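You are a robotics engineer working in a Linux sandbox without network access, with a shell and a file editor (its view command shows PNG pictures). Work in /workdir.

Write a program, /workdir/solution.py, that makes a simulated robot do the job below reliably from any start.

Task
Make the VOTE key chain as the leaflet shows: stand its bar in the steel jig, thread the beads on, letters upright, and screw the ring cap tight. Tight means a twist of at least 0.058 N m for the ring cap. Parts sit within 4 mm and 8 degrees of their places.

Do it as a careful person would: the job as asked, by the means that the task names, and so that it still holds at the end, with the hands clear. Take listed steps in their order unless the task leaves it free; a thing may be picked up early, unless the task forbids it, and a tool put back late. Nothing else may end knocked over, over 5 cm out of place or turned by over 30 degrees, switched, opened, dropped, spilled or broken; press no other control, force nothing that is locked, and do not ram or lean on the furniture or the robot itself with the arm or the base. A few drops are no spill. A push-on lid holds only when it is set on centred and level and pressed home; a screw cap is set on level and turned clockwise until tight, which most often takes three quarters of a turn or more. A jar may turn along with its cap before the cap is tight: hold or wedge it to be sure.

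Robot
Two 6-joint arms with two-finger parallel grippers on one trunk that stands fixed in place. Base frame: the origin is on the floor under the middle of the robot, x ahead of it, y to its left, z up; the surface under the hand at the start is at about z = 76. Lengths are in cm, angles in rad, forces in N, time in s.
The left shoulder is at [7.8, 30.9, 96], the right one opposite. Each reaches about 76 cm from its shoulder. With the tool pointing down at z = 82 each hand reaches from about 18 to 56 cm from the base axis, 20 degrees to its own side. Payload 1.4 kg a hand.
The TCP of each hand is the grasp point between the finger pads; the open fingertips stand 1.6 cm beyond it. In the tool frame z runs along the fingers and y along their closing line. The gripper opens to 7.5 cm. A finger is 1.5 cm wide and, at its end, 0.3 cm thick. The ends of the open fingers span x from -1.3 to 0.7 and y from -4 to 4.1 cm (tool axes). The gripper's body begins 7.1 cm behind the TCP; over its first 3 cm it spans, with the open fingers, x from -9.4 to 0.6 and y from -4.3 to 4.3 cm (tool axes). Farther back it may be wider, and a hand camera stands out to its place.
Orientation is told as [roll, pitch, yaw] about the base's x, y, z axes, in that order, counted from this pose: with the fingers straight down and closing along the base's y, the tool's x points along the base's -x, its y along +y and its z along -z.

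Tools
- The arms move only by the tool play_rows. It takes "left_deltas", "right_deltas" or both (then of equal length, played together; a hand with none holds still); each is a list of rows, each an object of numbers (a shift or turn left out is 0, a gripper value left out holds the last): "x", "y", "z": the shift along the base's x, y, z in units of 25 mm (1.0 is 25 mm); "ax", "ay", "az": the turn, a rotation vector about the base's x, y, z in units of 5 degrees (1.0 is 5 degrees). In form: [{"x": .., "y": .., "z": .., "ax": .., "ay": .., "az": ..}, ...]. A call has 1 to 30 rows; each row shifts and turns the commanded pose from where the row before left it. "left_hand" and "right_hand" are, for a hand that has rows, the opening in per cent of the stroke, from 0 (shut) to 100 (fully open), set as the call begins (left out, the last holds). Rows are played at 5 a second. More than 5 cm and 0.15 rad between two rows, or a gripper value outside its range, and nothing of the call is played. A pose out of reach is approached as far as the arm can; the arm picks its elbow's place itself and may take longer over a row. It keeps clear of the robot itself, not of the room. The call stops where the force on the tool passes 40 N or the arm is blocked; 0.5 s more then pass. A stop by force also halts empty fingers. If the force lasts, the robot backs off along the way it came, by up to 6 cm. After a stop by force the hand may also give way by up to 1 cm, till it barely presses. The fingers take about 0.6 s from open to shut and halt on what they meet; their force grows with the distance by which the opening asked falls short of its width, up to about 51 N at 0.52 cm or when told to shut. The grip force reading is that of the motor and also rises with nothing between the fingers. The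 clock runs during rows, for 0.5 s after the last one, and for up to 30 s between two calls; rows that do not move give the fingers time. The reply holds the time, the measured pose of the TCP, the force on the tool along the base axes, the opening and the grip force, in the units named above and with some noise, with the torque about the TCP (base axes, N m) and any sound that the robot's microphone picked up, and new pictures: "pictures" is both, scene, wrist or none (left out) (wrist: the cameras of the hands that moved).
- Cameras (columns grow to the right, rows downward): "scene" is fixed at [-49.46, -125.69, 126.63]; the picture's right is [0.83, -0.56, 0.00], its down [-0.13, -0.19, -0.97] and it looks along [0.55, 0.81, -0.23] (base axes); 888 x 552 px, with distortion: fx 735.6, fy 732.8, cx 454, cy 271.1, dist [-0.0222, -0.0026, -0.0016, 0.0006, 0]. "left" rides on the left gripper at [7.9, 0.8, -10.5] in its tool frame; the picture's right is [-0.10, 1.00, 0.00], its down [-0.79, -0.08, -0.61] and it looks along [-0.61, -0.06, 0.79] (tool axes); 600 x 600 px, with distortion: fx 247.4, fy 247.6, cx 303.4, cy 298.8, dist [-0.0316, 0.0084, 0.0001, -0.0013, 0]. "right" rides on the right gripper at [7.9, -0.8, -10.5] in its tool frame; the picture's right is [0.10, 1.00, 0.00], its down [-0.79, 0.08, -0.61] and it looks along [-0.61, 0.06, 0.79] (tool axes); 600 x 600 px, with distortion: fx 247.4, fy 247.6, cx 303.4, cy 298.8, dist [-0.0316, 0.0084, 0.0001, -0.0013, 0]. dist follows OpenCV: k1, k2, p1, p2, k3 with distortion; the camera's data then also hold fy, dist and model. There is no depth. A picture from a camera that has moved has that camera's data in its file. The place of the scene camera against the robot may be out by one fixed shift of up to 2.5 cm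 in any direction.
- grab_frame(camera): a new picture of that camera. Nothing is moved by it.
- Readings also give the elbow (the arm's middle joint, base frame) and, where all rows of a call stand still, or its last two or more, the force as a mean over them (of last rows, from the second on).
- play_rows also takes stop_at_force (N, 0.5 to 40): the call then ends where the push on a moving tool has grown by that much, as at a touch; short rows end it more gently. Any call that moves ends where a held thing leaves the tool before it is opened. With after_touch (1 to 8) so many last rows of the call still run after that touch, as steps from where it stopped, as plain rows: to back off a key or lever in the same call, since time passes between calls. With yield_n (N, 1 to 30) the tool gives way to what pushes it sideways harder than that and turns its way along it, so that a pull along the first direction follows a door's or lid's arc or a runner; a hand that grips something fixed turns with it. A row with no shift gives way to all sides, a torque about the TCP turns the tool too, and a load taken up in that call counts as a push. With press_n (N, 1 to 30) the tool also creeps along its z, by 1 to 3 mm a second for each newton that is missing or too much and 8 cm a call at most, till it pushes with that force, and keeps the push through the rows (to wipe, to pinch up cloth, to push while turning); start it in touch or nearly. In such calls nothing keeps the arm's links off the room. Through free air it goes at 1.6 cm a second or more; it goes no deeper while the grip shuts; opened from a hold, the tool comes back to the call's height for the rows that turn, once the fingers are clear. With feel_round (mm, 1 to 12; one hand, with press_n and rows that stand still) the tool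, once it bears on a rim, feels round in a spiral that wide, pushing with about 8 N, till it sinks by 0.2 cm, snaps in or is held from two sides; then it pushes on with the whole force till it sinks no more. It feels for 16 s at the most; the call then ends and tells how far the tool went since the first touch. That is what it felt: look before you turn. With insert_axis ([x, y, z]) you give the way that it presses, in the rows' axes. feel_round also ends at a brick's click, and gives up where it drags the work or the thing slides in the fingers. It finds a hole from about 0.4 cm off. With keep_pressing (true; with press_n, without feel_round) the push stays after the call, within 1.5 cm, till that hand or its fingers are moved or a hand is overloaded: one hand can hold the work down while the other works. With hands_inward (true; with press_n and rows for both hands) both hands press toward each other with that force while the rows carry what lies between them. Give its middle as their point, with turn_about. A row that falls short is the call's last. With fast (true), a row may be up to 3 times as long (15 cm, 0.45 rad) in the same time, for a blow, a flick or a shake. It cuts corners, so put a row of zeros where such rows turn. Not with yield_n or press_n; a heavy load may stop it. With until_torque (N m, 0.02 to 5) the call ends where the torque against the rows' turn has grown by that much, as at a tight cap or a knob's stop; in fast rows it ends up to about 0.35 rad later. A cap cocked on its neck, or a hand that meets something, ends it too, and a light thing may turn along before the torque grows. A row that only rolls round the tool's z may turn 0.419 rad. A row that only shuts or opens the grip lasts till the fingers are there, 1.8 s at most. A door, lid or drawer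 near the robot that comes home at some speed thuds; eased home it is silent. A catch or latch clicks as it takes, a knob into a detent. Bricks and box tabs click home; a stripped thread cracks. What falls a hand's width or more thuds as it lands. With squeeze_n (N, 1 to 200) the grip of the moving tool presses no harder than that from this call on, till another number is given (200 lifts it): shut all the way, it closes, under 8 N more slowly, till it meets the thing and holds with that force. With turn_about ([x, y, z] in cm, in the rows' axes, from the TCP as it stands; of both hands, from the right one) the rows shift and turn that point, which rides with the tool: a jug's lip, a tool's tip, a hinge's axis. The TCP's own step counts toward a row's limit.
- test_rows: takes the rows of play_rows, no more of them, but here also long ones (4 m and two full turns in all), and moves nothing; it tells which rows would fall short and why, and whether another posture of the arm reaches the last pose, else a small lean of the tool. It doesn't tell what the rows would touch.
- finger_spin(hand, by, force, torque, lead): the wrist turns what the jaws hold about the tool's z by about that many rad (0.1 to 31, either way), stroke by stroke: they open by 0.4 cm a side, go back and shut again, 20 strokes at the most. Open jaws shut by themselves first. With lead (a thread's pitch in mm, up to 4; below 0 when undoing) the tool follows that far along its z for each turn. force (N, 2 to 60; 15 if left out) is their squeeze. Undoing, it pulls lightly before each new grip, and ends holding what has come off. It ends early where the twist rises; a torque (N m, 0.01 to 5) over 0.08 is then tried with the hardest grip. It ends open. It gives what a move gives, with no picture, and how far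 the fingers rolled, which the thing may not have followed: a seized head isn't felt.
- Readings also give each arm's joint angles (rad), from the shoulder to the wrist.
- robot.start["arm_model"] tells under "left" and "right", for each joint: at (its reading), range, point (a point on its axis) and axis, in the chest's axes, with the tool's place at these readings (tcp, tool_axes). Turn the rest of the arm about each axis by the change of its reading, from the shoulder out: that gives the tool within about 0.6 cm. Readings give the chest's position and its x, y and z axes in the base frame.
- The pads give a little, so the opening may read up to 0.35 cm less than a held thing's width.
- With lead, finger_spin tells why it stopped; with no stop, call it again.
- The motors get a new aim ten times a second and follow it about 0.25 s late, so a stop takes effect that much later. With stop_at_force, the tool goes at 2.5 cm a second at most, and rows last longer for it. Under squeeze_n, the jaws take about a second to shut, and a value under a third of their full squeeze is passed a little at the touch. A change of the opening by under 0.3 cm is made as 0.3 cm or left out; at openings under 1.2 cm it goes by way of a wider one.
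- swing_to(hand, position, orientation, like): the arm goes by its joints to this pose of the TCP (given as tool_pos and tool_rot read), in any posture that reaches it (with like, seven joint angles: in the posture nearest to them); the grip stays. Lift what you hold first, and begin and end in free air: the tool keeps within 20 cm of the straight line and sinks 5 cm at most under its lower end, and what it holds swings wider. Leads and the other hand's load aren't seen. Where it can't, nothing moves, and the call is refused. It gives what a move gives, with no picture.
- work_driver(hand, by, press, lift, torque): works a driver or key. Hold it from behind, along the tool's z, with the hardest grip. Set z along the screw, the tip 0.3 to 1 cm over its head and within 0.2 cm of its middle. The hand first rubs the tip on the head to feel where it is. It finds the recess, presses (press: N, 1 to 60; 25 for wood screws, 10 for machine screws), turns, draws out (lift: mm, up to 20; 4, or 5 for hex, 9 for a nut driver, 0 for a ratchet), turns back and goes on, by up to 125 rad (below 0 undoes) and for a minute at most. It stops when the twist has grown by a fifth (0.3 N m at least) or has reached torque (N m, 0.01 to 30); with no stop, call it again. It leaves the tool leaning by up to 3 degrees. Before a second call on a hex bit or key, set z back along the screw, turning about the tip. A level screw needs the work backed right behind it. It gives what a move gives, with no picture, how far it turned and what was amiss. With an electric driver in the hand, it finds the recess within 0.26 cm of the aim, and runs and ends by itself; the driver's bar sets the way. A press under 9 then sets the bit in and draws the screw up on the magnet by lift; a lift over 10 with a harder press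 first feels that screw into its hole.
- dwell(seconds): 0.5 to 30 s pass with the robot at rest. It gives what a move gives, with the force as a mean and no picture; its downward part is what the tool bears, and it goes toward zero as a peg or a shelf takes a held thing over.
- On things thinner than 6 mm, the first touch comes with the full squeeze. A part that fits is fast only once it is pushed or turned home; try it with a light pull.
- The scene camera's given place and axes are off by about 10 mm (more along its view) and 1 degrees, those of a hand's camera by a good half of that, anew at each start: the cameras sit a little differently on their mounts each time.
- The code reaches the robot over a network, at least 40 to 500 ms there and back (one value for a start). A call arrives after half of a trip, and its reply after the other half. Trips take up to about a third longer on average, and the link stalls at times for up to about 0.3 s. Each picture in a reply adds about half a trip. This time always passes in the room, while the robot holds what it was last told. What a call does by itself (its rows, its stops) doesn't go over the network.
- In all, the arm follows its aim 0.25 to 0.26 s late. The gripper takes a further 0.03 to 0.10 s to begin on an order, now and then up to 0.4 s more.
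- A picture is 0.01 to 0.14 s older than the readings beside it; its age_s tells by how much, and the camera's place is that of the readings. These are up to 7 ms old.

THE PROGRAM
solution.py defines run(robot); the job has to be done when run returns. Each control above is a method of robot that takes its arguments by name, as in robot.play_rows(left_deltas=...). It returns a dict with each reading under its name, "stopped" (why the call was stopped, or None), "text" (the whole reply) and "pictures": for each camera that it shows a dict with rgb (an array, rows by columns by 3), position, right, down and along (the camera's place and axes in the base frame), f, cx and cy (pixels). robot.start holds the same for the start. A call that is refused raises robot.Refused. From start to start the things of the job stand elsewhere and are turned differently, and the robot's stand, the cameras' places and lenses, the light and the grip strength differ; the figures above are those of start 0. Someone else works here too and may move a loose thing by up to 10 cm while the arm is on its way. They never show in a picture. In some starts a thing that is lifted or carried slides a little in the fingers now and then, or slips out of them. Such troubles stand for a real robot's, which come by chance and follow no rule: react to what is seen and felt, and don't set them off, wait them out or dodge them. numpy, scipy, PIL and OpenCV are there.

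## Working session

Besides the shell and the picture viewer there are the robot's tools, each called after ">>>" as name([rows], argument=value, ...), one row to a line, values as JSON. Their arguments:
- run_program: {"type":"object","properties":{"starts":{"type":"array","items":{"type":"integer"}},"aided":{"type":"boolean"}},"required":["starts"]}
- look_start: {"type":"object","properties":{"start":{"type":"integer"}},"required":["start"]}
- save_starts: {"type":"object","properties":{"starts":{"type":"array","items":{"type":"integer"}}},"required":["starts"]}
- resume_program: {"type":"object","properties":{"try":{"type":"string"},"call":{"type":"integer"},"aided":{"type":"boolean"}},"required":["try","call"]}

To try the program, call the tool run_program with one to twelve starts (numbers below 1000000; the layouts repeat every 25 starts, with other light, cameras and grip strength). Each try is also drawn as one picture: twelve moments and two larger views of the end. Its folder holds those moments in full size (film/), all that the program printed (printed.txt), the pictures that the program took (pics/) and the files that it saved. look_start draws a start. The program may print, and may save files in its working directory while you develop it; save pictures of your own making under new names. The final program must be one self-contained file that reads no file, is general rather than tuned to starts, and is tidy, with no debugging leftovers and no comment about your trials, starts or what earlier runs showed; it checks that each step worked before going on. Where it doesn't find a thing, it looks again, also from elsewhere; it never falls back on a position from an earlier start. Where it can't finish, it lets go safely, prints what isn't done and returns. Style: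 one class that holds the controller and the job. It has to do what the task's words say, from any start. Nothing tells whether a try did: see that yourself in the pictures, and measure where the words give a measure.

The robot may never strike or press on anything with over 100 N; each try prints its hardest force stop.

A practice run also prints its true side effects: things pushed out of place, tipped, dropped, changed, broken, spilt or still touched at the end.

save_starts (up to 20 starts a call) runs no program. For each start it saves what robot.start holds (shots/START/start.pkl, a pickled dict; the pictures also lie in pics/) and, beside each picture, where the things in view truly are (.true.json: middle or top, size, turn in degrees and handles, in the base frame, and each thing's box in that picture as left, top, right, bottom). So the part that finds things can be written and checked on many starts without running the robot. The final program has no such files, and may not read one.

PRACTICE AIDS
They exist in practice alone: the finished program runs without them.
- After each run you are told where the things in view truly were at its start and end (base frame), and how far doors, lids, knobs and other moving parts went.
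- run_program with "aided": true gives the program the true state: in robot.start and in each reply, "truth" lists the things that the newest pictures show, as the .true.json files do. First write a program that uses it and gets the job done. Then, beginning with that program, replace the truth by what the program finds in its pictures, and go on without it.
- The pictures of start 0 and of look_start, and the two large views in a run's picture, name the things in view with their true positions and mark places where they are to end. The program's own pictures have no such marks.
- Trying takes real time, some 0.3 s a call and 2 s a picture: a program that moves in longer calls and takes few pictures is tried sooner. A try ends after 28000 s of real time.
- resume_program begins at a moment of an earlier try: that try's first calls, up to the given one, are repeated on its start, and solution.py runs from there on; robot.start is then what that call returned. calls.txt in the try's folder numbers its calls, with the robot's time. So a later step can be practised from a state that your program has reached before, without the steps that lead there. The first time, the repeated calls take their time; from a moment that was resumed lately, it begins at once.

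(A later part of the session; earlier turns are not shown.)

```bash
cd /workdir; sed -n 820,1240p dev/main.py
```

```text
    return max((fit(model, views, T, **how) for T in options), key=lambda found: found[1], default=(None, -1.0))


def find_jig(views, tiles, empty, guesses):
    """The jig's pose, at one of the guesses or on the tiles, and how well it fits."""
    model, turns = functools.partial(jig_model, empty=empty), [rz(a) for a in rad(np.arange(0, 180, 15))]

    def options():
        yield from guesses
        yield from sweep(model, views, tiles, turns, (TABLE + JIG[2] - tiles[0][2],), 0.5, 5.0)[:12]

    best = (None, -1.0)
    for T in options():
        if len(seen := views_of(views, T[:3, 3], 7, 2.0)) > 1:
            best = max(best, fit(model, seen, T, SLIDING, blurs=(0.4, 0.2, 0.1, 0.06)), key=lambda found: found[1])
        if best[1] > 0.42:
            break
    return best


def colour_at(views, centre):
    """The white-balanced colour of a bead's body at centre."""
    colours = []
    for view in views:
        spots = [circle(centre, view.T[:3, 3] - centre, radius, 16)[:, :3] for radius in (0.4, 0.65)]
        colours.append(sample(view.rgb, project(view, np.vstack(spots))) / white_of(view))
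    return np.vstack(colours)


def kinds_for(colours):
    """The kinds of part that may show these colours."""
    red, green, blue = (colours / (colours.sum(1, keepdims=True) + 0.05)).T
    if np.mean((red > 0.5) & (green < 0.26)) > 0.25:
        return ["T"]
    if np.mean(blue > 0.43) > 0.25:
        return ["V"]
    if np.mean(colours.max(1) < 0.22) > 0.45:
        return ["bar", "O", "E"]
    return ["E"] if np.mean(blue < 0.16) > 0.4 else ["round", "O", "cap", "E"]


def search(name, views, centre):
    """The pose of a part that lies, stands or leans with its body near centre, and how well it fits."""
    model, kind = model_of(name), kind_of(name)
    near, close = grid_of(0.4, 0.2, (-0.4, 0.0, 0.4)), grid_of(0.1, 0.1, (-0.1, 0.0, 0.1))
    if kind == "cube":
        leans = [np.eye(3)] + [rz(a) @ rx(rad(25)) @ rz(-a) for a in rad(np.arange(0, 360, 60))]
        turns = [lean @ rz(a) for lean in leans for a in rad(np.arange(0, 90, 15))]
        blanks = [fit(blank_model, views, T, blurs=(0.15,))[0] for T in best_of(blank_model, views, centre, turns, near, 0.2, 3)]
        options = [T for blank in blanks
                   for T in best_of(model, views, blank[:3, 3], blank[:3, :3] @ CUBE_SIDES, close, 0.12, 2)]
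        return best_fit(model, views, options)
    if kind == "round":
        turns = [np.eye(3)] + [rz(a) @ rx(rad(tilt)) for tilt, step in ((25, 60), (50, 30), (78, 18))
                               for a in rad(np.arange(0, 360, step))]
        options = best_of(model, views, centre, turns, grid_of(0.5, 0.1), 0.12, 4)
        return best_fit(model, views, options, sway=(0.5, 0.5, 0.5, 0.3, 0.3, 0.07), blurs=(0.12, 0.06))
    if kind == "cap":
        turns = [rz(a) @ rx(rad(tilt)) @ rz(rad(roll)) for a in rad(np.arange(0, 360, 15))
                 for tilt, roll in ((0, 0), (80, 0), (98, 0), (113, 0), (95, -25), (95, 25))]
        options = [T for body in (0.7, RING_HEIGHT)
                   for T in best_of(model, views, centre, turns, near * 1.5, 0.22, 3, body * UP, 5.0)]
        return best_fit(model, views, options)
    upright = [rz(a) for a in rad(np.arange(0, 90, 15))]
    fallen = [rz(a) @ rx(rad(tilt)) for a in rad(np.arange(0, 360, 6)) for tilt in (92, 102)]
    finds = []
    for turns in (upright, fallen):
        model = resting_model(name, turns[0])
        options = [T for body in (1.0, 1.8) for T in best_of(model, views, centre, turns, near, 0.25, 2, body * UP, 13.0)]
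        finds.append(best_fit(model, views, options))
    return max(finds, key=lambda found: found[1])


def best_first(finds):
    return sorted(finds, key=lambda find: -find.score)


def squared_up(name, T):
    """T without its tilt, where the part rests nearly flat on one of its faces."""
    axes = T[:3, :3].T if kind_of(name) == "cube" else T[None, :3, 2]
    axis = axes[np.abs(axes[:, 2]).argmax()]
    axis = axis * np.sign(axis[2])
    within = {"cube": 10, "round": 14}.get(kind_of(name), 5)
    return pose(turn_onto(axis, UP) @ T[:3, :3], T[:3, 3]) if angle_between(axis, UP) < rad(within) else T

# ---------------------------------------------------------------- room for the hand

def finger_section(z):
    """A finger's back edge, front edge and thickness at the tool's z."""
    return [np.interp(-z, -FINGER[:, 0], FINGER[:, k]) for k in (1, 2, 3)]


@functools.cache
def hand_shape(hand):
    """Balls (x, y, z, radius, finger) that cover a hand; finger is -1 or 1 for those that ride on one."""
    balls = []
    for z in np.r_[1.6:-0.5:-0.3, -1.0:-6.3:-0.65]:
        back, front, thick = finger_section(z)
        gap = 0.3 if z > -0.9 else 0.7
        for x in np.linspace(back, front, int((front - back) / gap) + 2):
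            for y in np.linspace(0, thick, int(thick / 0.9) + 2):
                balls += [(x, side * y, z, 0.0, side) for side in (-1, 1)]
    balls += [(x, y, z, 1.0, 0) for x in np.linspace(-8.8, 0.6, 9) for y in np.linspace(-3.8, 3.8, 7)
              for z in (-7.1, -9.4)]
    balls += [(-4.4, 0.0, z, 3.6, 0) for z in (-11.5, -13.5, -15.5)]
    balls += [(x, 0.8 * SIDE[hand], -11.5, 0.9, 0) for x in np.arange(0.0, 7.0)]
    balls += [(8.3, 0.8 * SIDE[hand], -11.0, 2.4, 0)]
    return np.array(balls)


def hand_balls(hand, T, width):
    """The centres and radii of balls that cover the hand at T and its forearm."""
    shape = hand_shape(hand)
    centres = apply(T, shape[:, :3] + np.outer(shape[:, 4], [0.0, width / 2, 0.0]))
    q = joints_for(T, hand)
    if q is None:
        return centres, shape[:, 3]
    chain = arm_chain(q, hand)[0]
    wrist_motor = chain[3] + np.outer((3.5, 7.0), rz(q[0]) @ ry(q[1:4].sum() - np.pi)[:, 0])
    arm = np.vstack([np.linspace(chain[1], chain[2], 7), np.linspace(chain[2], chain[3], 3), wrist_motor])
    return np.vstack([centres, arm]), np.r_[shape[:, 3], [4.0] * 7, [4.8] * 3, [3.1] * 2]


def thinned(centres, radii):
    """Fewer balls, for distances that need not be exact."""
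    keep = (radii > 0) | (np.arange(len(radii)) % 5 == 0)
    return centres[keep], radii[keep]


def box(T, centre, size):
    return T @ pose(p=centre), np.array(size, float) / 2


def clearance(centres, radii, boxes, least=10.0):
    """The least gap between balls and boxes, up to least."""
    columns = np.ascontiguousarray(centres.T)
    low, high = (columns - radii).min(1), (columns + radii).max(1)
    middles, reaches = np.array([T[:3, 3] for T, _ in boxes]).reshape(-1, 3), [half @ half for _, half in boxes]
    bounds = norm(middles - np.clip(middles, low, high), axis=1) - np.sqrt(reaches)
    for k in np.argsort(bounds):
        if bounds[k] > max(least, 0.0):
            break
        T, half = boxes[k]
        over = np.abs(T[:3, :3].T @ (columns - T[:3, 3:])) - half[:, None]
        outside = np.sqrt((np.maximum(over, 0.0) ** 2).sum(0))
        least = min(least, (outside + np.minimum(over.max(0), 0.0) - radii).min())
    return least


def is_hidden(place, sight, boxes):
    """Whether one of the boxes stands in front of a place that is seen along this line."""
    return clearance(place - np.outer(np.arange(1.7, 10.0, 0.4), unit(sight)), 0.3, boxes, 0.0) < 0


def body_gap(q, hand):
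    """The gap that a hand and its wrist leave to the robot's body at these joint angles, up to 3."""
    T = arm_chain(q, hand)[1]
    if min(apply(T, [WRIST, (8.3, 0.0, -11.0), (0.0, 0.0, 0.0)])[:, 0]) > 26.0:
        return 3.0
    return clearance(*hand_balls(hand, T, STROKE), [box(np.eye(4), *solid) for solid in BODY], 3.0)


def cheapest_way(costs, is_free):
    """The stops that follow stop 0 on the cheapest way to stop 1 over free legs, or None if none is soon found."""
    free = set()
    for _ in range(300):
        toward, way = csgraph.dijkstra(costs, indices=1, return_predecessors=True)[1], [0]
        while toward[way[-1]] >= 0:
            way.append(toward[way[-1]])
        for leg in zip(way, way[1:]):
            if leg not in free and not is_free(*leg):
                costs[leg] = costs[leg[::-1]] = np.inf
                break
            free.add(leg)
        else:
            return way[1:] or None
    return None


def hand_mask(lens, eye, width, size):
    """1 where a camera, at eye in a gripper's tool frame, sees past that gripper to what it holds."""
    camera, mask = Record(lens=lens, T=eye), np.ones(size, np.uint8)
    solids = [list(itertools.product((-9.4, 1.3), (-4.9, 4.9), (-6.2, -11.0))),
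              list(itertools.product((-7.0, -1.5), (-3.2, 3.2), (-9.0, -15.0)))]
    for side in (-1, 1) if abs(eye[1, 3]) < 3 else (np.sign(eye[1, 3]),):
        sections = [list(itertools.product((back, front), (side * width / 2, side * (width / 2 + thick)), (z,)))
                    for z, back, front, thick in np.vstack([FINGER, [-7.6, *FINGER[-1, 1:]]])]
        solids += [a + b for a, b in zip(sections, sections[1:])]
    for corners in solids:
        if apply(inv(eye), corners)[:, 2].min() > 0.5:
            cv2.fillConvexPoly(mask, cv2.convexHull(np.int32(np.round(project(camera, corners)))), 0)
    return cv2.erode(mask, np.ones((3, 3), np.uint8))


def past_finger(model, T, width, eye):
    """The model of a part that is held at T in the tool frame, without the edges that the nearer finger hides."""
    rows, side = model(eye), np.sign(apply(T, eye)[1])
    finger = [(x, side * (width / 2 + y), min(z, 1.5)) for z, back, front, thick in FINGER[:4]
              for x in (back + 0.15, front - 0.1) for y in (0.0, 0.7 * thick)]
    shadow = ConvexHull(np.vstack([eye, 2 * apply(inv(T), finger) - eye])).equations
    seen = (rows[:, :3] @ shadow[:, :3].T + shadow[:, 3]).max(1) > 0.06
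    return np.c_[rows[:, :6], rows[:, 6:] * seen[:, None]]


# ---------------------------------------------------------------- ways to hold and to rest the parts

PITCHES, YAWS = rad(np.arange(-180, 180, 7.5)), rad(np.arange(0, 360, 15))


def hover_for(name):
    """How high over its hold on a part the hand may travel."""
    return HOVER + 3.5 * (name == "bar")


def grasp(key, R, point, inside, width, spare=1.2, cost=0.0):
    """A hold with the tool's axes R and the part's point at inside in the tool frame.

    Holds that the part's symmetry makes alike have the same key.
    """
    return Record(key=key, T=pose(R, point - R @ inside), point=np.array(point, float), width=width,
                  opening=width + spare, cost=cost)


def clears_ring(option):
    """Whether fingers that hold the cap like this keep off its ring."""
    x, y, z = apply(inv(option.T), circle(RING_HEIGHT * UP, (0, 1, 0), RING, 40)[:, :3]).T
    back, front, _ = finger_section(z)
    return np.max([back - x, x - front, z - FINGER[0, 0], option.width / 2 - np.abs(y)], axis=0).min() > WIRE + 0.08


def cap_grasps():
    """Holds on the cap's barrel, on its ring as it stands, and across the ring's rim as it lies."""
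    found = []
    for k, pitch in enumerate(PITCHES):
        if rad(70) < abs(pitch) < rad(130):
            for (j, yaw), (depth, *how) in itertools.product(enumerate(YAWS), ((1.2, 1.2, 0.0), (1.2, 0.6, 0.5), (1.42, 0.6, 2.0))):
                barrel = (grasp(("barrel", k, j % 12), aim(yaw, pitch), height * UP, (0.1, 0.0, depth), 2 * BARREL, *how)
                          for height in (0.6, 0.45, 0.3))
                found += itertools.islice(filter(clears_ring, barrel), 1)
        elif rad(-10) < pitch < rad(50):
            how = (RING_HEIGHT * UP, (0.0, 0.0, 0.8))
            found += [grasp(("ring flat", k), aim(yaw, pitch), *how, 2 * WIRE, 2.6) for yaw in YAWS[::12]]
            found += [grasp(("ring edges", k), aim(yaw, pitch), *how, 2 * (RING + WIRE), 1.6) for yaw in YAWS[6::12]]
    for key in itertools.product(["rim"], range(-45, 46, 15), (90, 270), (-24, -12, 0, 12, 24, 36)):
        along, yaw, pitch = rad(key[1:])
        inside = (0.05 + np.clip(0.6 * pitch, -0.25, 0.25), 0.0, 1.35)
        for side, (spare, cost) in itertools.product((rz(0.0), rz(np.pi)), ((1.0, 3.0), (0.5, 3.5))):
            R = side @ ry(along) @ rx(np.pi / 2) @ aim(yaw, pitch)
            found.append(grasp(key, R, RING_HEIGHT * UP, inside, 2 * (RING + WIRE), spare, cost))
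    return found


@functools.cache
def grasps_for(kind):
    if kind == "cap":
        return cap_grasps()
    found, centre = [], np.zeros(3)
    for k, pitch in enumerate(PITCHES):
        level, across = [aim(yaw, pitch) for yaw in YAWS], [rx(s * np.pi / 2) @ aim(0.0, pitch) for s in (-1, 1)]
        if kind == "cube":
            for depth, spare, cost in ((1.15, 1.2, 0.0), (1.15, 0.6, 0.5), (1.55, 0.8, 0.8), (1.85, 0.6, 1.5)):
                how = (centre, (0.1, 0.0, depth), 2 * CUBE, spare, cost)
                found += [grasp(("letters", k), R, *how) for R in level[::6]]
                found += [grasp(("holes", s, k % 12), R, *how) for s, R in enumerate(across)]
        elif kind == "round":
            for spare, cost in ((1.2, 0.0), (0.6, 0.5)):
                found += [grasp(("waist", k), R, centre, (0.15, 0.0, 1.2), 2 * BALL, spare, cost) for R in level]
                found += [grasp(("holes",), R, centre, (0.15, 0.0, 1.25), 2 * BALL_HALF, spare, cost) for R in across]
        else:
            found += [grasp(("shaft", k, j % 6), R, 7.0 * UP, (0.0, 0.0, 0.5), 2 * SHAFT, 1.6) for j, R in enumerate(level)]
            # A bar that lies flat can only be taken by the fingers' very tips.
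            for height, (spare, cost) in itertools.product((3.6, 5.6), ((1.2, 5.0), (0.7, 5.5))):
                found += [grasp(("neck", height, k, j % 6), R, height * UP, (0.05, 0.0, 1.32), 2 * SHAFT, spare, cost)
                          for j, R in enumerate(level) if rad(44) < pitch < rad(136) or rad(-136) < pitch < rad(-52)]
    return found


def holds_of(name, hands=HANDS, without=()):
    """The pairs of hand and kind of hold that there are for a part."""
    return {(hand, option.key) for hand in hands for option in grasps_for(kind_of(name)) if option.key[0] not in without}


def rests_for(kind):
    """The poses in which a part may be put down, over the origin."""
    if kind == "cube":
        return [pose(rz(yaw) @ side, CUBE * UP) for side in CUBE_SIDES for yaw in YAWS[:6]]
    if kind == "round":
        lying = [pose(rz(yaw) @ CUBE_SIDES[2], BALL * UP) for yaw in YAWS[:12:3]]
        return lying + [pose(side, BALL_HALF * UP) for side in CUBE_SIDES[:2]]
    if kind == "bar":
        return [pose(rz(yaw)) for yaw in YAWS[:6]]
    return [pose(rz(yaw)) @ pose(rx(rad(tilt)) @ rz(rad(roll)), (0.0, 2.0, height)) for yaw in YAWS[::2]
            for tilt, roll, height in ((98, 0, 0.8), (91, 24, 0.7), (91, -24, 0.7))]

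# ---------------------------------------------------------------- the controller and the job

class KeyChainJob:
    def __init__(self, robot):
        self.robot = robot
        self.reply = robot.start
        self.mount = {hand: inv(reading_pose(robot.start, hand)) @ camera_pose(robot.start["pictures"][hand])
                      for hand in HANDS}
        self.lens = {hand: lens_of(robot.start["pictures"][hand]) for hand in HANDS}
        self.size = robot.start["pictures"]["right"]["rgb"].shape[:2]
        self.errors = {hand: np.zeros(len(ARM_ERROR)) for hand in HANDS}
        self.level = np.eye(4)
        self.command = {hand: reading_pose(robot.start, hand) for hand in HANDS}
        self.lead = {hand: np.zeros(3) for hand in HANDS}
        self.bias = {hand: np.zeros(3) for hand in HANDS}
        self.high, self.views, self.pairs = [], [], []
        self.board = self.edge = self.leaflet = self.bare = None
        self.parts, self.misses = {}, []
        self.load = dict.fromkeys(HANDS)
        self.mounted, self.placed, self.looks_left = [], 0, dict.fromkeys(LETTERS, 4)
        self.turned, self.tight = 0.0, False
        self.attempt, self.setbacks = (None, None), collections.Counter()
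        self.random = np.random.default_rng(0)

    # ------------------------------------------------------------ where the hands are

    def eye(self, hand):
        return nudged(self.mount[hand], self.errors[hand][6:])

    def joints(self, hand):
        return joints_for(reading_pose(self.reply, hand), hand)

    def tool_at(self, hand, q):
        """The true pose of the fingers where the joints read q."""
        return shifted(self.level @ arm_chain(q + joint_error(q, hand, self.errors[hand]), hand)[1], self.bias[hand])

    def tool(self, hand):
        return self.tool_at(hand, self.joints(hand))

    def joints_to_read(self, hand, T):
        """What the joints read with the fingers truly at T, or None out of reach."""
        q = joints_for(inv(self.level) @ shifted(T, -self.bias[hand]), hand)
        return None if q is None else q - joint_error(q, hand, self.errors[hand])

    def slack(self, hand, T):
        """How far the arm is from a joint's end or the robot's body with the fingers at T; negative out of reach."""
        q = self.joints_to_read(hand, T)
        least = -1.0 if q is None else min(((q - JOINT_LOW) * LOW_WEIGHT).min(), (JOINT_HIGH - q).min())
        return least if least < -0.1 or (gap := body_gap(q, hand)) >= 3.0 else min(least, 0.05 * gap)

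    def width(self, hand):
        return self.reply[hand + "_width"]

    # ------------------------------------------------------------ moving

    def play(self, paths, widths=None, **options):
        """Commands a list of poses, as they are read, for each hand; tells why it stopped, if it did."""
        count = max(map(len, paths.values()))
        rows = {}
        for hand, path in paths.items():
            poses = [self.command[hand]] + path + path[-1:] * (count - len(path))
            steps = [between(a, b) / np.repeat([rad(5), 2.5], 3) for a, b in zip(poses, poses[1:])]
            rows[hand] = [dict(zip(("ax", "ay", "az", "x", "y", "z"), map(float, step))) for step in steps]
            self.command[hand] = path[-1]
        for hand, width in (widths or {}).items():
            options[hand + "_hand"] = float(np.clip(100 * width / STROKE, 0, 100))
        for first in range(0, count, 30):
            deltas = {hand + "_deltas": rows[hand][first:first + 30] for hand in rows}
            self.reply = self.robot.play_rows(**deltas, **options)
            if why := self.reply["stopped"] or "out of reach" * ("out of reach" in self.reply["text"]):
                break
        for hand in paths:
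            reading = reading_pose(self.reply, hand)
            if why or norm(between(reading, self.command[hand])[3:]) > 2.5:
                self.command[hand], self.lead[hand] = reading, np.zeros(3)
        return why

    def move(self, paths, widths=None, **options):
        """Plays paths along which nothing should be met."""
        if why := self.play(paths, widths, **options):
            raise RuntimeError("a move was cut short: %s" % why)

    def grip(self, hand, width, **options):
        self.move({hand: [self.command[hand]]}, {hand: width}, **options)

    def joint_path(self, hand, stops, step=3.5):
        """Poses, as they are read, along straight lines in the joints from here through these joint angles."""
        # The arm's own command drifts from the sum of the rows, so it is reckoned anew from the reading.
        self.command[hand] = nudged(self.command[hand], 0.7 * between(self.command[hand], reading_pose(self.reply, hand)))
        path, q = [], joints_for(self.command[hand], hand)
        q = self.joints(hand) if q is None else q
        for goal in stops:
            fine = [arm_chain(a, hand)[1] for a in np.linspace(q, goal, 13)]
            longest = max(max(norm(d[3:]) / step, norm(d[:3]) / 0.135) for d in map(between, fine, fine[1:]))
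            path += [arm_chain(a, hand)[1] for a in np.linspace(q, goal, int(12 * longest) + 2)[1:]] + fine[-1:]
            q = goal
        self.lead[hand], self.bias[hand] = np.zeros(3), np.zeros(3)
        # A nearly straight arm takes longer to come to rest.
        return path + path[-1:] * (4 if q[2] < 1.0 else 0)

    def line_path(self, hand, stops, step):
        """Poses, as they are read, that take the fingers straight through these true poses."""
        path = [self.command[hand]]
        for T in stops:
            if self.slack(hand, T) < -0.02:
                raise RuntimeError("the way leads out of the arm's reach")
            start = path[-1]
            way = between(start, shifted(arm_chain(self.joints_to_read(hand, T), hand)[1], self.lead[hand]))
            count = int(max(norm(way[3:]) / step, norm(way[:3]) / 0.11)) + 1
            path += [nudged(start, way * k / count) for k in range(1, count + 1)]
        return path[1:]

    def slide(self, hand, *stops, step=0.5, **options):
        self.move({hand: self.line_path(hand, stops, step)}, **options)

    def lower(self, hand, T, rise=0.6, step=0.3, landed=False):
        """After a move down, brings the fingers down onto T with the lead that the joints' friction then needs."""
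        trail = self.command[hand][:3, 3] - reading_pose(self.reply, hand)[:3, 3]
        self.lead[hand] = np.clip(self.lead[hand] + [0.7, 0.7, 0.0 if landed else 0.7] * (trail - self.lead[hand]), -0.6, 0.6)
        self.slide(hand, shifted(T, rise * UP), T, step=step)

    def obstacles(self, without=()):
        """Boxes that cover the bench and what stands on it."""
        boxes = [box(self.edge, (39.7, 0.0, -2.5), (80.0, 300.0, 5.0)), box(self.board, -BOARD[2] / 2 * UP, BOARD),
                 box(self.board, BLOCK_AT + BLOCK[2] / 2 * UP, BLOCK),
                 box(self.leaflet, (4.85, 0.0, 15.5), (10.0, LEAFLET[0] + 1.5, 32.0)),
                 box(self.edge, (apply(inv(self.edge), self.leaflet[:3, 3])[0] + 20.0, 0.0, 15.0), (20.0, 300.0, 30.0))]
```

```bash
cd /workdir; sed -n 1240,1660p dev/main.py
```

```text
                 box(self.edge, (apply(inv(self.edge), self.leaflet[:3, 3])[0] + 20.0, 0.0, 15.0), (20.0, 300.0, 30.0))]
        boxes += [box(self.board, peg + 0.2 * UP, (0.35, 0.35, 0.5)) for peg in PEGS]
        for name, T in self.parts.items():
            if name not in without and not self.is_held(name):
                boxes += [box(T, *solid) for solid in SOLIDS[kind_of(name)]]
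        return boxes

    def is_held(self, name):
        return any(load is not None and load.name == name for load in self.load.values())

    def balls(self, hand, T, width):
        """The centres and radii of balls that cover a hand at T, its forearm and its load."""
        centres, radii = hand_balls(hand, T, width)
        if (load := self.load[hand]) is None:
            return centres, radii
        corners = apply(T @ load.T, corners_of(load.name))
        return np.vstack([centres, corners]), np.r_[radii, np.zeros(len(corners))]

    def other_balls(self, hand):
        """Balls for a hand to keep off: the other hand, and wide ones round its elbow, where the robot wants more room."""
        other = OTHER[hand]
        centres, radii = thinned(*self.balls(other, self.tool(other), self.width(other)))
        root, elbow, forearm, _ = arm_chain(self.joints(other), other)[0]
        arm = np.vstack([np.linspace(root, elbow, 6), np.linspace(elbow, forearm, 6)[1:4]])
        return np.vstack([centres, arm]), np.r_[radii, [6.5] * len(arm)]

    def room(self, hand, T, width, boxes, other=None):
        """The least gap that the hand at T leaves to these boxes and to the balls of the other hand."""
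        centres, radii = self.balls(hand, T, width)
        gap = clearance(centres, radii, boxes, 3.0)
        if other is not None:
            centres, radii = thinned(centres, radii)
            gap = min(gap, (distance.cdist(centres, other[0]) - radii[:, None] - other[1]).min() - 2.0)
        return gap

    def withdraw(self, hand, length=4.0):
        """Draws a hand off what it is near, in the direction that leaves it the most room."""
        T, boxes, other = self.tool(hand), self.obstacles(), self.other_balls(hand)
        back, inward = -T[:3, 2], unit((shoulder(hand) - T[:3, 3]) * [1, 1, 0])

        def merit(way):
            stops = [shifted(T, share * length * way) for share in (0.1, 0.2, 0.35, 0.6, 1.0)]
            gaps = [min(self.room(hand, stop, self.width(hand), boxes, other), 2.0) for stop in stops]
            return gaps[-1] + sum(gap + 20 * min(gap, 0.1) for gap in gaps) - 50 * (self.slack(hand, stops[-1]) < 0.02)

        ways = unit(np.array([UP, back, back + UP, back * [1, 1, 0.01], inward + UP, inward]))
        self.slide(hand, shifted(T, length * max(ways, key=lambda way: merit(way) + 0.2 * way[2])))

    def route(self, hand, goal, width):
        """Joint angles through which the hand gets to goal with room around it and its load, or None."""
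        boxes, other, start = self.obstacles(), self.other_balls(hand), self.tool(hand)
        ends = [(T[:3, 3], self.room(hand, T, width, boxes, other)) for T in (start, goal)]
        if ends[1][1] < 0:
            return None

        def is_free(q):
            T = self.tool_at(hand, q)
            wanted = min([1.5] + [gap - 0.2 + 0.15 * norm(T[:3, 3] - end) for end, gap in ends])
            return self.room(hand, T, width, boxes, other) >= wanted and body_gap(q, hand) > 0.4

        def leg_is_free(a, b):
            return all(map(is_free, np.linspace(a, b, int(np.abs(b - a) @ LEVERS / 1.5) + 2)[1:-1]))

        vias = [pose(aim(-0.3 * SIDE[hand], 0.4), [x, 20.0 * SIDE[hand], 98.0]) for x in (30.0, 40.0)]
        for T in (start, goal):
            high = max(97 - T[2, 3], 2)
            vias += [shifted(T, by) for by in ([0, 0, 4], [0, 0, 10], [-3, 0, 8], [-6, 0, high], [-12, 0, 6], -6 * T[:3, 2])]
        stops = [self.joints(hand), self.joints_to_read(hand, goal)]
        vias = [self.joints_to_read(hand, T) for T in vias if self.slack(hand, T) > 0.02]
        for _ in range(3):
            stops += filter(is_free, vias)
            # A leg counts by its length, and for more where a load that slipped would miss the table.
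            places = apply(inv(self.edge), [self.tool_at(hand, q)[:3, 3] for q in stops])
            overhang = np.maximum(3.0 - places[:, 0], 0.0) * (self.load[hand] is not None)
            costs = distance.cdist(stops, stops, w=LEVERS ** 2) + 1.0 + 2 * (overhang + overhang[:, None])
            if way := cheapest_way(costs, lambda a, b: leg_is_free(stops[a], stops[b])):
                return [stops[k] for k in way]
            shares = self.random.choice([0.0, 0.0, 0.3, 0.7, 1.0, 1.0], (50, 1))
            vias = stops[0] + shares * (stops[1] - stops[0]) + 0.3 * self.random.standard_normal((50, 6))
            vias = np.clip(vias, JOINT_LOW + 0.1 / LOW_WEIGHT, JOINT_HIGH - 0.1)
        return None

    def try_travel(self, hand, goal, width=None):
        """Takes a hand to goal through free air, sending the other hand aside if need be; False with no free way."""
        if self.slack(hand, goal) < 0:
            return False
        span = max(self.width(hand), width or 0.0)
        if self.room(hand, goal, span, [], self.other_balls(hand)) < 1.0 or (way := self.route(hand, goal, span)) is None:
            self.park(OTHER[hand])
            if width is not None and width < span:
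                self.grip(hand, span := width)
            way = self.route(hand, goal, span)
        if way is not None:
            self.move({hand: self.joint_path(hand, way)}, None if width is None else {hand: width})
        return way is not None

    def travel(self, hand, goal, width=None):
        if not self.try_travel(hand, goal, width):
            raise RuntimeError("no free way for the %s hand" % hand)

    def park(self, hand):
        goal = pose(aim(0.0, 0.35), [30.0, 42.0 * SIDE[hand], 97.0])
        if norm(self.tool(hand)[:3, 3] - goal[:3, 3]) > 2:
            way = self.route(hand, goal, self.width(hand))
            if way is not None:
                self.move({hand: self.joint_path(hand, way)})

    # ------------------------------------------------------------ looking

    def snap(self, hand):
        """A picture from a hand's camera, placed by the arm's readings."""
        picture = self.robot.grab_frame(camera=hand)["pictures"][hand]
        q = joints_for(camera_pose(picture) @ inv(self.mount[hand]), hand)
        return self.located(Record(hand=hand, rgb=picture["rgb"], lens=self.lens[hand], q=q, mount=self.mount[hand]))

    def located(self, view):
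        """The view with its pose and the mask of what both hands leave clear, as their poses are now known."""
        hand, other = view.hand, OTHER[view.hand]
        view.T = self.tool_at(hand, view.q) @ self.eye(hand)
        past_other = hand_mask(view.lens, inv(self.tool(other)) @ view.T, self.width(other), self.size)
        view.clear = hand_mask(view.lens, self.eye(hand), self.width(hand), self.size) & cv2.erode(past_other, None)
        return view

    def viewpoint(self, hand, target, reach, dislike, other=None):
        """The cost and the pose from which a hand's camera best sees target, given a dislike of each line of sight."""
        eye, width, here = self.eye(hand), self.width(hand), self.tool(hand)
        mask = cv2.erode(hand_mask(self.lens[hand], eye, width, self.size), np.ones((51, 51), np.uint8))
        boxes, options = self.obstacles() + [box(self.edge, (40.0, 0.0, 2.5), (80.0, 300.0, 5.0))], []
        for yaw, pitch, below in itertools.product(heading(target - shoulder(hand)) + rad(np.arange(-90, 91, 15)),
                                                   rad([-10, 5, 20, 35, 48, 60]), rad([0, 12, 24, 36])):
            R = aim(yaw, pitch)
            sight = eye[:3, :3] @ [0.0, -np.sin(below), np.cos(below)]
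            if sample(mask, project(Record(lens=self.lens[hand], T=eye), eye[:3, 3] + sight)) < 1:
                continue
            sight = R @ sight
            cost = dislike(sight)
            for far in (1.0, 1.25, 1.6, 2.1):
                T = pose(R, target - reach * far * sight - R @ eye[:3, 3])
                way = 0.1 * norm(T[:3, :3] - here[:3, :3]) + norm(T[:3, 3] - here[:3, 3]) / 100
                options.append((far + cost + way, T))
        for cost, T in sorted(options, key=lambda option: option[0]):
            if self.slack(hand, T) > 0.06 and self.room(hand, T, width, boxes, other) > 1.5:
                return cost, T
        return np.inf, None

    def inspect(self, target, count, hands=HANDS, reach=13.0, slope=rad(60), apart=0.7):
        """New views of a place from different sides."""
        def dislike(sight):
            novelty = min([angle_between(sight, target - view.T[:3, 3]) for view in views] + [apart])
            return 0.8 * abs(dip(sight) - slope) - 2 * novelty + is_hidden(target, sight, boxes)

        views, boxes = [], self.obstacles()
        for _ in range(count):
            options = [(*self.viewpoint(hand, target, reach, dislike), hand) for hand in hands]
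            for _, T, hand in sorted(options, key=lambda option: option[0] + 2 * (self.load[option[2]] is not None)):
                if T is not None and self.try_travel(hand, T):
                    views.append(self.snap(hand))
                    break
        return views

    # ------------------------------------------------------------ getting to know the bench

    def take_in(self, views, spreads):
        """Adds views to those of the bench, learns the arms' errors from them all and finds the board."""
        for view in views:
            view.features = find_features(view)
            self.pairs += [(len(self.views), k, *shared) for k, known in enumerate(self.views)
                           if (shared := match_features(view, known))]
            self.views.append(view)
        self.shift_views(inv(self.level))
        adjust(self.views, self.pairs, self.errors, spreads)
        board = find_board(self.high)
        if board is None:
            raise RuntimeError("the board is not to be seen")
        board, score = fit(board_model, views_of(self.views, board[:3, 3], 16, 4.0), board, blurs=(0.15, 0.1))
        if score < 0.15:
            raise RuntimeError("the board is no longer where it was")
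        self.board = pose(rz(heading(board[:3, 0])), [*board[:2, 3], TABLE + BOARD[2]])
        self.level = self.board @ inv(board)
        self.shift_views(self.level)

    def shift_views(self, T):
        for view in self.views:
            view.T = T @ view.T

    def tiles(self, centre=None, radius=np.inf):
        """The middles of square tiles that cover the bench round the board, or their part round centre."""
        board, front = (apply(inv(self.edge), T[:3, 3]) for T in (self.board, self.leaflet))
        xs, ys = np.arange(TILE / 2, front[0] + 9, TILE), board[1] + np.arange(-36, 27, TILE)
        tiles = apply(self.edge, list(itertools.product(xs, ys, [0.8])))
        leaflet = self.obstacles()[3:4]
        return [tile for tile in tiles if clearance(tile[None], 0.0, leaflet) > -1.5
                and (centre is None or np.hypot(*(tile - centre)[:2]) < radius)]

    def scan(self):
        """Pictures of the bench from high up, with both wrists turned many ways."""
        views = []
        for right, left in SCAN:
            goals = {hand: pose(aim(rad(yaw), rad(pitch)), [x, y, z])
                     for hand, (x, y, z, yaw, pitch) in zip(HANDS, (right, left))}
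            if self.leaflet is None:
                paths = {hand: self.joint_path(hand, [self.joints_to_read(hand, goals[hand])]) for hand in HANDS}
                self.move(paths, dict.fromkeys(HANDS, STROKE))
                views += [self.snap(hand) for hand in HANDS]
            else:
                views += [self.snap(hand) for hand in HANDS if self.try_travel(hand, goals[hand])]
        return views

    def map_bench(self):
        """Finds the table's edge, the leaflet, the jig and the bar, which the hands have to keep clear of."""
        self.edge, self.bare = find_table(self.high)
        leaflet = find_leaflet(self.high, triangulate(self.views, self.pairs), self.board)
        if leaflet is None:
            raise RuntimeError("the leaflet is not to be seen")
        self.leaflet, known = leaflet, self.parts.get("jig")
        jig, score = find_jig(self.views, self.tiles(), not self.placed, [] if known is None else [known])
        if score < 0.3:
            raise RuntimeError("the jig is not to be seen")
        if known is not None and jig[:3, 0] @ known[:3, 0] < 0:
            jig = jig @ pose(rz(np.pi))
        stack = ORDER[:self.placed]
        self.parts = {name: jig @ inv(known) @ T if name in stack else T
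                      for name, T in self.parts.items() if name in stack or self.is_held(name)}
        self.parts["jig"] = jig
        self.identify(self.views, [apply(self.board, BLOCK_AT + 1.5 * UP)], 0.3, ["bar"])
        if "bar" in self.parts and norm(self.parts["bar"][:3, 3] - apply(self.board, BLOCK_AT)) < 0.6:
            self.parts["bar"] = pose(self.board[:3, :3], self.parts["bar"][:3, 3])

    def close_views(self):
        """Pictures of the board and the jig from nearby."""
        jig, views = self.parts["jig"][:3, 3], []
        along = sorted((apply(self.board, (x, y, 0.0)) for x, y in ((-9, -4), (-5, 3), (0, -4), (5, 3), (11, -2))),
                       key=lambda place: place[1])
        for place in along[::-1]:
            views += self.inspect(place, 2, ("left",), reach=15.0, slope=rad(50))
        self.park("left")
        for place in along[2::-1] + [jig]:
            views += self.inspect(place, 2, ("right",), reach=15.0, slope=rad(50))
        return views + self.inspect(jig + 9 * UP, 3, ("right",), reach=15.0, slope=rad(20), apart=1.0)

    def survey(self):
        """Looks the whole bench over; the same pictures calibrate the arms."""
        known = [body_of(name, T) for name, T in self.parts.items() if name in ORDER[self.placed:] and not self.is_held(name)]
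        self.high, self.views, self.pairs = self.scan(), [], []
        self.take_in(self.high, (20, 12, 8, 5, 3, 2, 1.5, 1, 0.7, 0.5, 0.5, 0.5))
        self.map_bench()
        self.take_in(self.close_views(), (6, 4, 3, 2, 1.5, 1, 0.7, 0.5, 0.5))
        self.map_bench()
        name = ORDER[len(self.mounted)]
        if self.placed > len(self.mounted) and not self.check_seated(name, []):
            self.placed -= 1
            del self.parts[name]
        doubtful = self.look_for(known, [self.high, self.views])
        # A part that slipped out of the fingers over the jig may have fallen into its seat.
        if not self.is_held(name) and any(lost.endswith(name.split()[-1]) for lost in self.missing()):
            twin = self.parts.get(name)
            if self.check_seated(name, [], 0.33) and twin is not None:
                self.parts["last round"] = twin
        if self.missing():
            board, views = apply(inv(self.edge), self.board[:3, 3]), []
            for side in (22, 14, 6, -2, -10, -20, -30):
                views += self.inspect(apply(self.edge, board + (0.0, side, 0.0)), 3, reach=19.0)
            doubtful += self.look_for([], [views])
        for find in best_first(doubtful):
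            self.enter(find, 0.19)

    # ------------------------------------------------------------ finding the parts

    def missing(self):
        return [name for name in ORDER if name not in self.parts]

    def is_vacant(self, place):
        boxes = self.obstacles()
        return clearance(place[None], 0.0, boxes[3:5] + boxes[5 + len(PEGS):]) > 0.35

    def recognise(self, kinds, views, place):
        """The find that fits the views best at a place; it counts for less where the fingers have shut in vain."""
        finds, doubt = [], 0.04 * sum(norm(place - miss) < 1.2 for miss in self.misses)
        for kind in kinds:
            if all(find.score < 0.5 for find in finds):
                T, score = search(kind, views, place)
                finds.append(Record(kind=kind, T=T, place=place, score=score - doubt - 0.06 * (kind == "round")))
        return best_first(finds)[0]

    def enter(self, find, least):
        """Takes a find for a missing part if it is at least that good; tells whether it did."""
        names = [name for name in self.missing() if name.endswith(find.kind)]
        if not names or find.score < least or not self.is_vacant(body_of(find.kind, find.T)):
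            return False
        self.parts[names[0]] = squared_up(find.kind, find.T)
        return True

    def identify(self, views, places, least, names=ORDER):
        """Enters the missing parts that the views show at these places; gives the finds left in doubt."""
        doubtful = []
        for place in places:
            wanted, boxes = {name.split()[-1] for name in names if name not in self.parts}, self.obstacles()
            if wanted and self.is_vacant(place):
                open_views = [view for view in views if not is_hidden(place, place - view.T[:3, 3], boxes)]
                seen = max(views_of(open_views, place, 6), views_of(views, place, 3), key=len)
                if len(seen) > 1 and (kinds := [kind for kind in kinds_for(colour_at(seen, place)) if kind in wanted]):
                    find = self.recognise(kinds, seen, place)
                    doubtful += [] if self.enter(find, least) else [find]
        return doubtful

    def look_for(self, places, batches):
        """Searches these places and then the bench in batches of views, looks closer where in doubt, and gives what stays so."""
        doubtful, tried = self.identify(batches[-1], places, 0.42), list(places)
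        areas = [(self.tiles(), (0.0, BOARD[2]), 20), (self.tiles(self.parts["jig"][:3, 3], 1.3 * TILE), (JIG[2],), 3)]
        for views in batches:
            if self.missing():
                places = [T[:3, 3] for tiles, heights, count in areas
                          for T in sweep(lump_model, views, tiles, [np.eye(3)], heights, 0.2, 1.0)[:count]]
                places = [place for place in places if all(norm(place - other) > 0.5 for other in tried)]
                tried += places
                doubtful += self.identify(batches[-1], places, 0.42)
        for find in [find for find in best_first(doubtful) if find.score > 0.18 and self.is_vacant(find.place)][:6]:
            if self.missing() and self.is_vacant(find.place):
                doubtful += self.identify(self.inspect(find.place, 3), [find.place], 0.35)
        return doubtful

    def find_again(self, name):
        """Looks at a part that was put down, since it may have settled another way."""
        place, kind = body_of(name, self.parts[name]), name.split()[-1]
        views = self.inspect(place, 3)
        del self.parts[name]
        if len(views) > 1:
            T = search(kind, views, place)[0]
            find = self.recognise([kind], aligned(model_of(name), views, T), body_of(name, T))
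            self.enter(find, {"cube": 0.35, "round": 0.18}.get(kind_of(name), 0.26))

    def confirm(self, name, hand, within=0.5):
        """Sets a hand's pose right against a resting part; False where its camera doesn't show that part there."""
        mark = Record(model=resting_model(name, self.parts[name]), T=self.parts[name], point=np.zeros(3))
        shift = misplacement(self.snap(hand), mark, within, within)
        if shift is not None:
            self.bias[hand] = self.bias[hand] + shift
        return shift is not None

    # ------------------------------------------------------------ planning

    def effort(self, hand, T, opening, boxes, rise):
        """How awkward it is for a hand to come down onto T from that far over it; None where it can't."""
        slack = self.slack(hand, T)
        if slack < 0.04 or (slack := min(slack, self.slack(hand, shifted(T, rise * UP)))) < 0.04:
            return None
        centres, radii = hand_balls(hand, T, opening)
        if (floor := clearance(centres, radii, boxes[:2])) < -0.2 or (gap := clearance(centres, radii, boxes[2:], 2.0)) < -0.1:
            return None
        low = clearance(centres + 0.5 * UP, radii, boxes[:2])
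        grazing = 40 * (max(0.02 - floor, 0.0) + max(0.1 - gap, 0.0))
        pitch = np.arctan2(-T[2, 0], -T[2, 2])
        posture = min(1.5 * (pitch - 0.4) ** 2, 2.0) + 4 * T[2, 1] ** 2
        return 0.08 / slack + 0.25 / max(gap, 0.1) + 0.3 / max(low, 0.1) + grazing + posture

    def outlook(self, hand, T):
        """How badly both cameras could watch a part meet its mate, with the hand that holds it at T."""
        sight = -T[:3, :3] @ self.eye(hand)[:3, 3]
        away = abs(wrap(-SIDE[hand] * heading(sight) - rad(65)))
        return 4 * np.clip(away - rad(40), 0.0, 1.0) + 4 * (T[2, 0] > 0.5) if dip(sight) < rad(44) else np.inf

    def holds_at(self, name, T, keys, boxes, rise, plain=True, known=None, watched=False):
        """For each of these pairs of hand and kind of hold, the cost and the grasp that take or leave a part at T best."""
        found, known = {}, {} if known is None else known
        for option in grasps_for(kind_of(name)):
            up = T[2, :3] @ option.T[:3, :3]
            if up[2] > 0.2 or abs(up[1]) > 0.6 or (plain and option.opening < option.width + 0.9):
                continue
            for key in keys.intersection(itertools.product(HANDS, [option.key])):
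                tool = shifted(T @ option.T, 0.3 * UP * (plain and option.key[0] == "rim"))
                extra = option.cost + 4.0 * self.setbacks[name, key] + (self.outlook(key[0], tool) if watched else 0.0)
                if found.get(key, (1e3,))[0] < extra + 2.0:
                    continue
                mark = (key[0], option.opening, (tool[:3].round(2) + 0.0).tobytes())
                if mark not in known:
                    known[mark] = self.effort(key[0], tool, option.opening, boxes, rise)
                if known[mark] is not None and known[mark] + extra < found.get(key, (np.inf,))[0]:
                    found[key] = (known[mark] + extra, option)
        return found

    def spots(self, name):
        """Free places to put a part down: handy for the right hand, for the left, for both, and near the part."""
        need, boxes = 2.5 if name in BEADS else 4.3, self.obstacles([name])
        places = [np.r_[x, y, TABLE] for x, y, room in self.bare if room >= need]
        places += [apply(self.board, (x, 0.0, 0.0)) for x in (-6.0, -3.0, 0.2, 3.4, 6.6, 9.8)]
        gaps = np.array([clearance(place[None] + UP, 0.0, boxes[2:5] + boxes[5 + len(PEGS):], 7.0) for place in places])
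        if not any(free := gaps > need + 0.1):
            return []
        places, gaps = np.array(places)[free], gaps[free]
        far = {hand: np.abs(norm(places[:, :2] - shoulder(hand)[:2], axis=1) - 35) for hand in HANDS}
        near = norm(places - self.parts[name][:3, 3], axis=1)
        costs = (far["right"] + 0.1 * near, far["left"] + 0.3 * near, np.maximum(*far.values()), far["right"] + near)
        return [places[k] for k in {int(np.argmin(cost - 1.5 * gaps + 4 * self.whim(name, len(gaps)))) for cost in costs}]

    def whim(self, name, count=None):
        """A random cost that makes the choices differ after troubles with a part."""
        return self.random.uniform(0.0, 1.5 * min(self.setbacks[name], 3), count)

    def plan(self, name, goals, top, keys, watched=False):
        """The next move that brings a part down from the height top to a goal (pose, cost) in one of these holds.

        It names a hand, its grasp, where to take the part and whether that is the goal or a rest on the way.
        """
        boxes, onward, known = self.obstacles([name]), {}, {}
        for T, extra in goals:
            holds = self.holds_at(name, T, keys, boxes, top - T[2, 3], watched=watched)
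            for key, (cost, option) in holds.items():
                if (cost := cost + extra + self.whim(name)) < onward.get(key, (np.inf,))[0]:
                    onward[key] = (cost, T, option, True)
        first = {(hand, load.grasp.key): (0.0, load.grasp) for hand, load in self.load.items() if load is not None}
        first = first or self.holds_at(name, self.parts[name], holds_of(name), boxes, hover_for(name), False)

        def best(holds):
            return min([(cost + onward[key][0], key) for key, (cost, _) in holds.items() if key in onward],
                       default=(np.inf, None))

        for useful, enough in ((set(first) | set(onward), 7.5), (holds_of(name), 18.0)):
            if best(first)[0] < enough:
                break
            rests = [shifted(T, spot) for spot in self.spots(name) for T in rests_for(kind_of(name))]
            rests = [(T, self.holds_at(name, T, useful, boxes, hover_for(name), True, known)) for T in rests]
```

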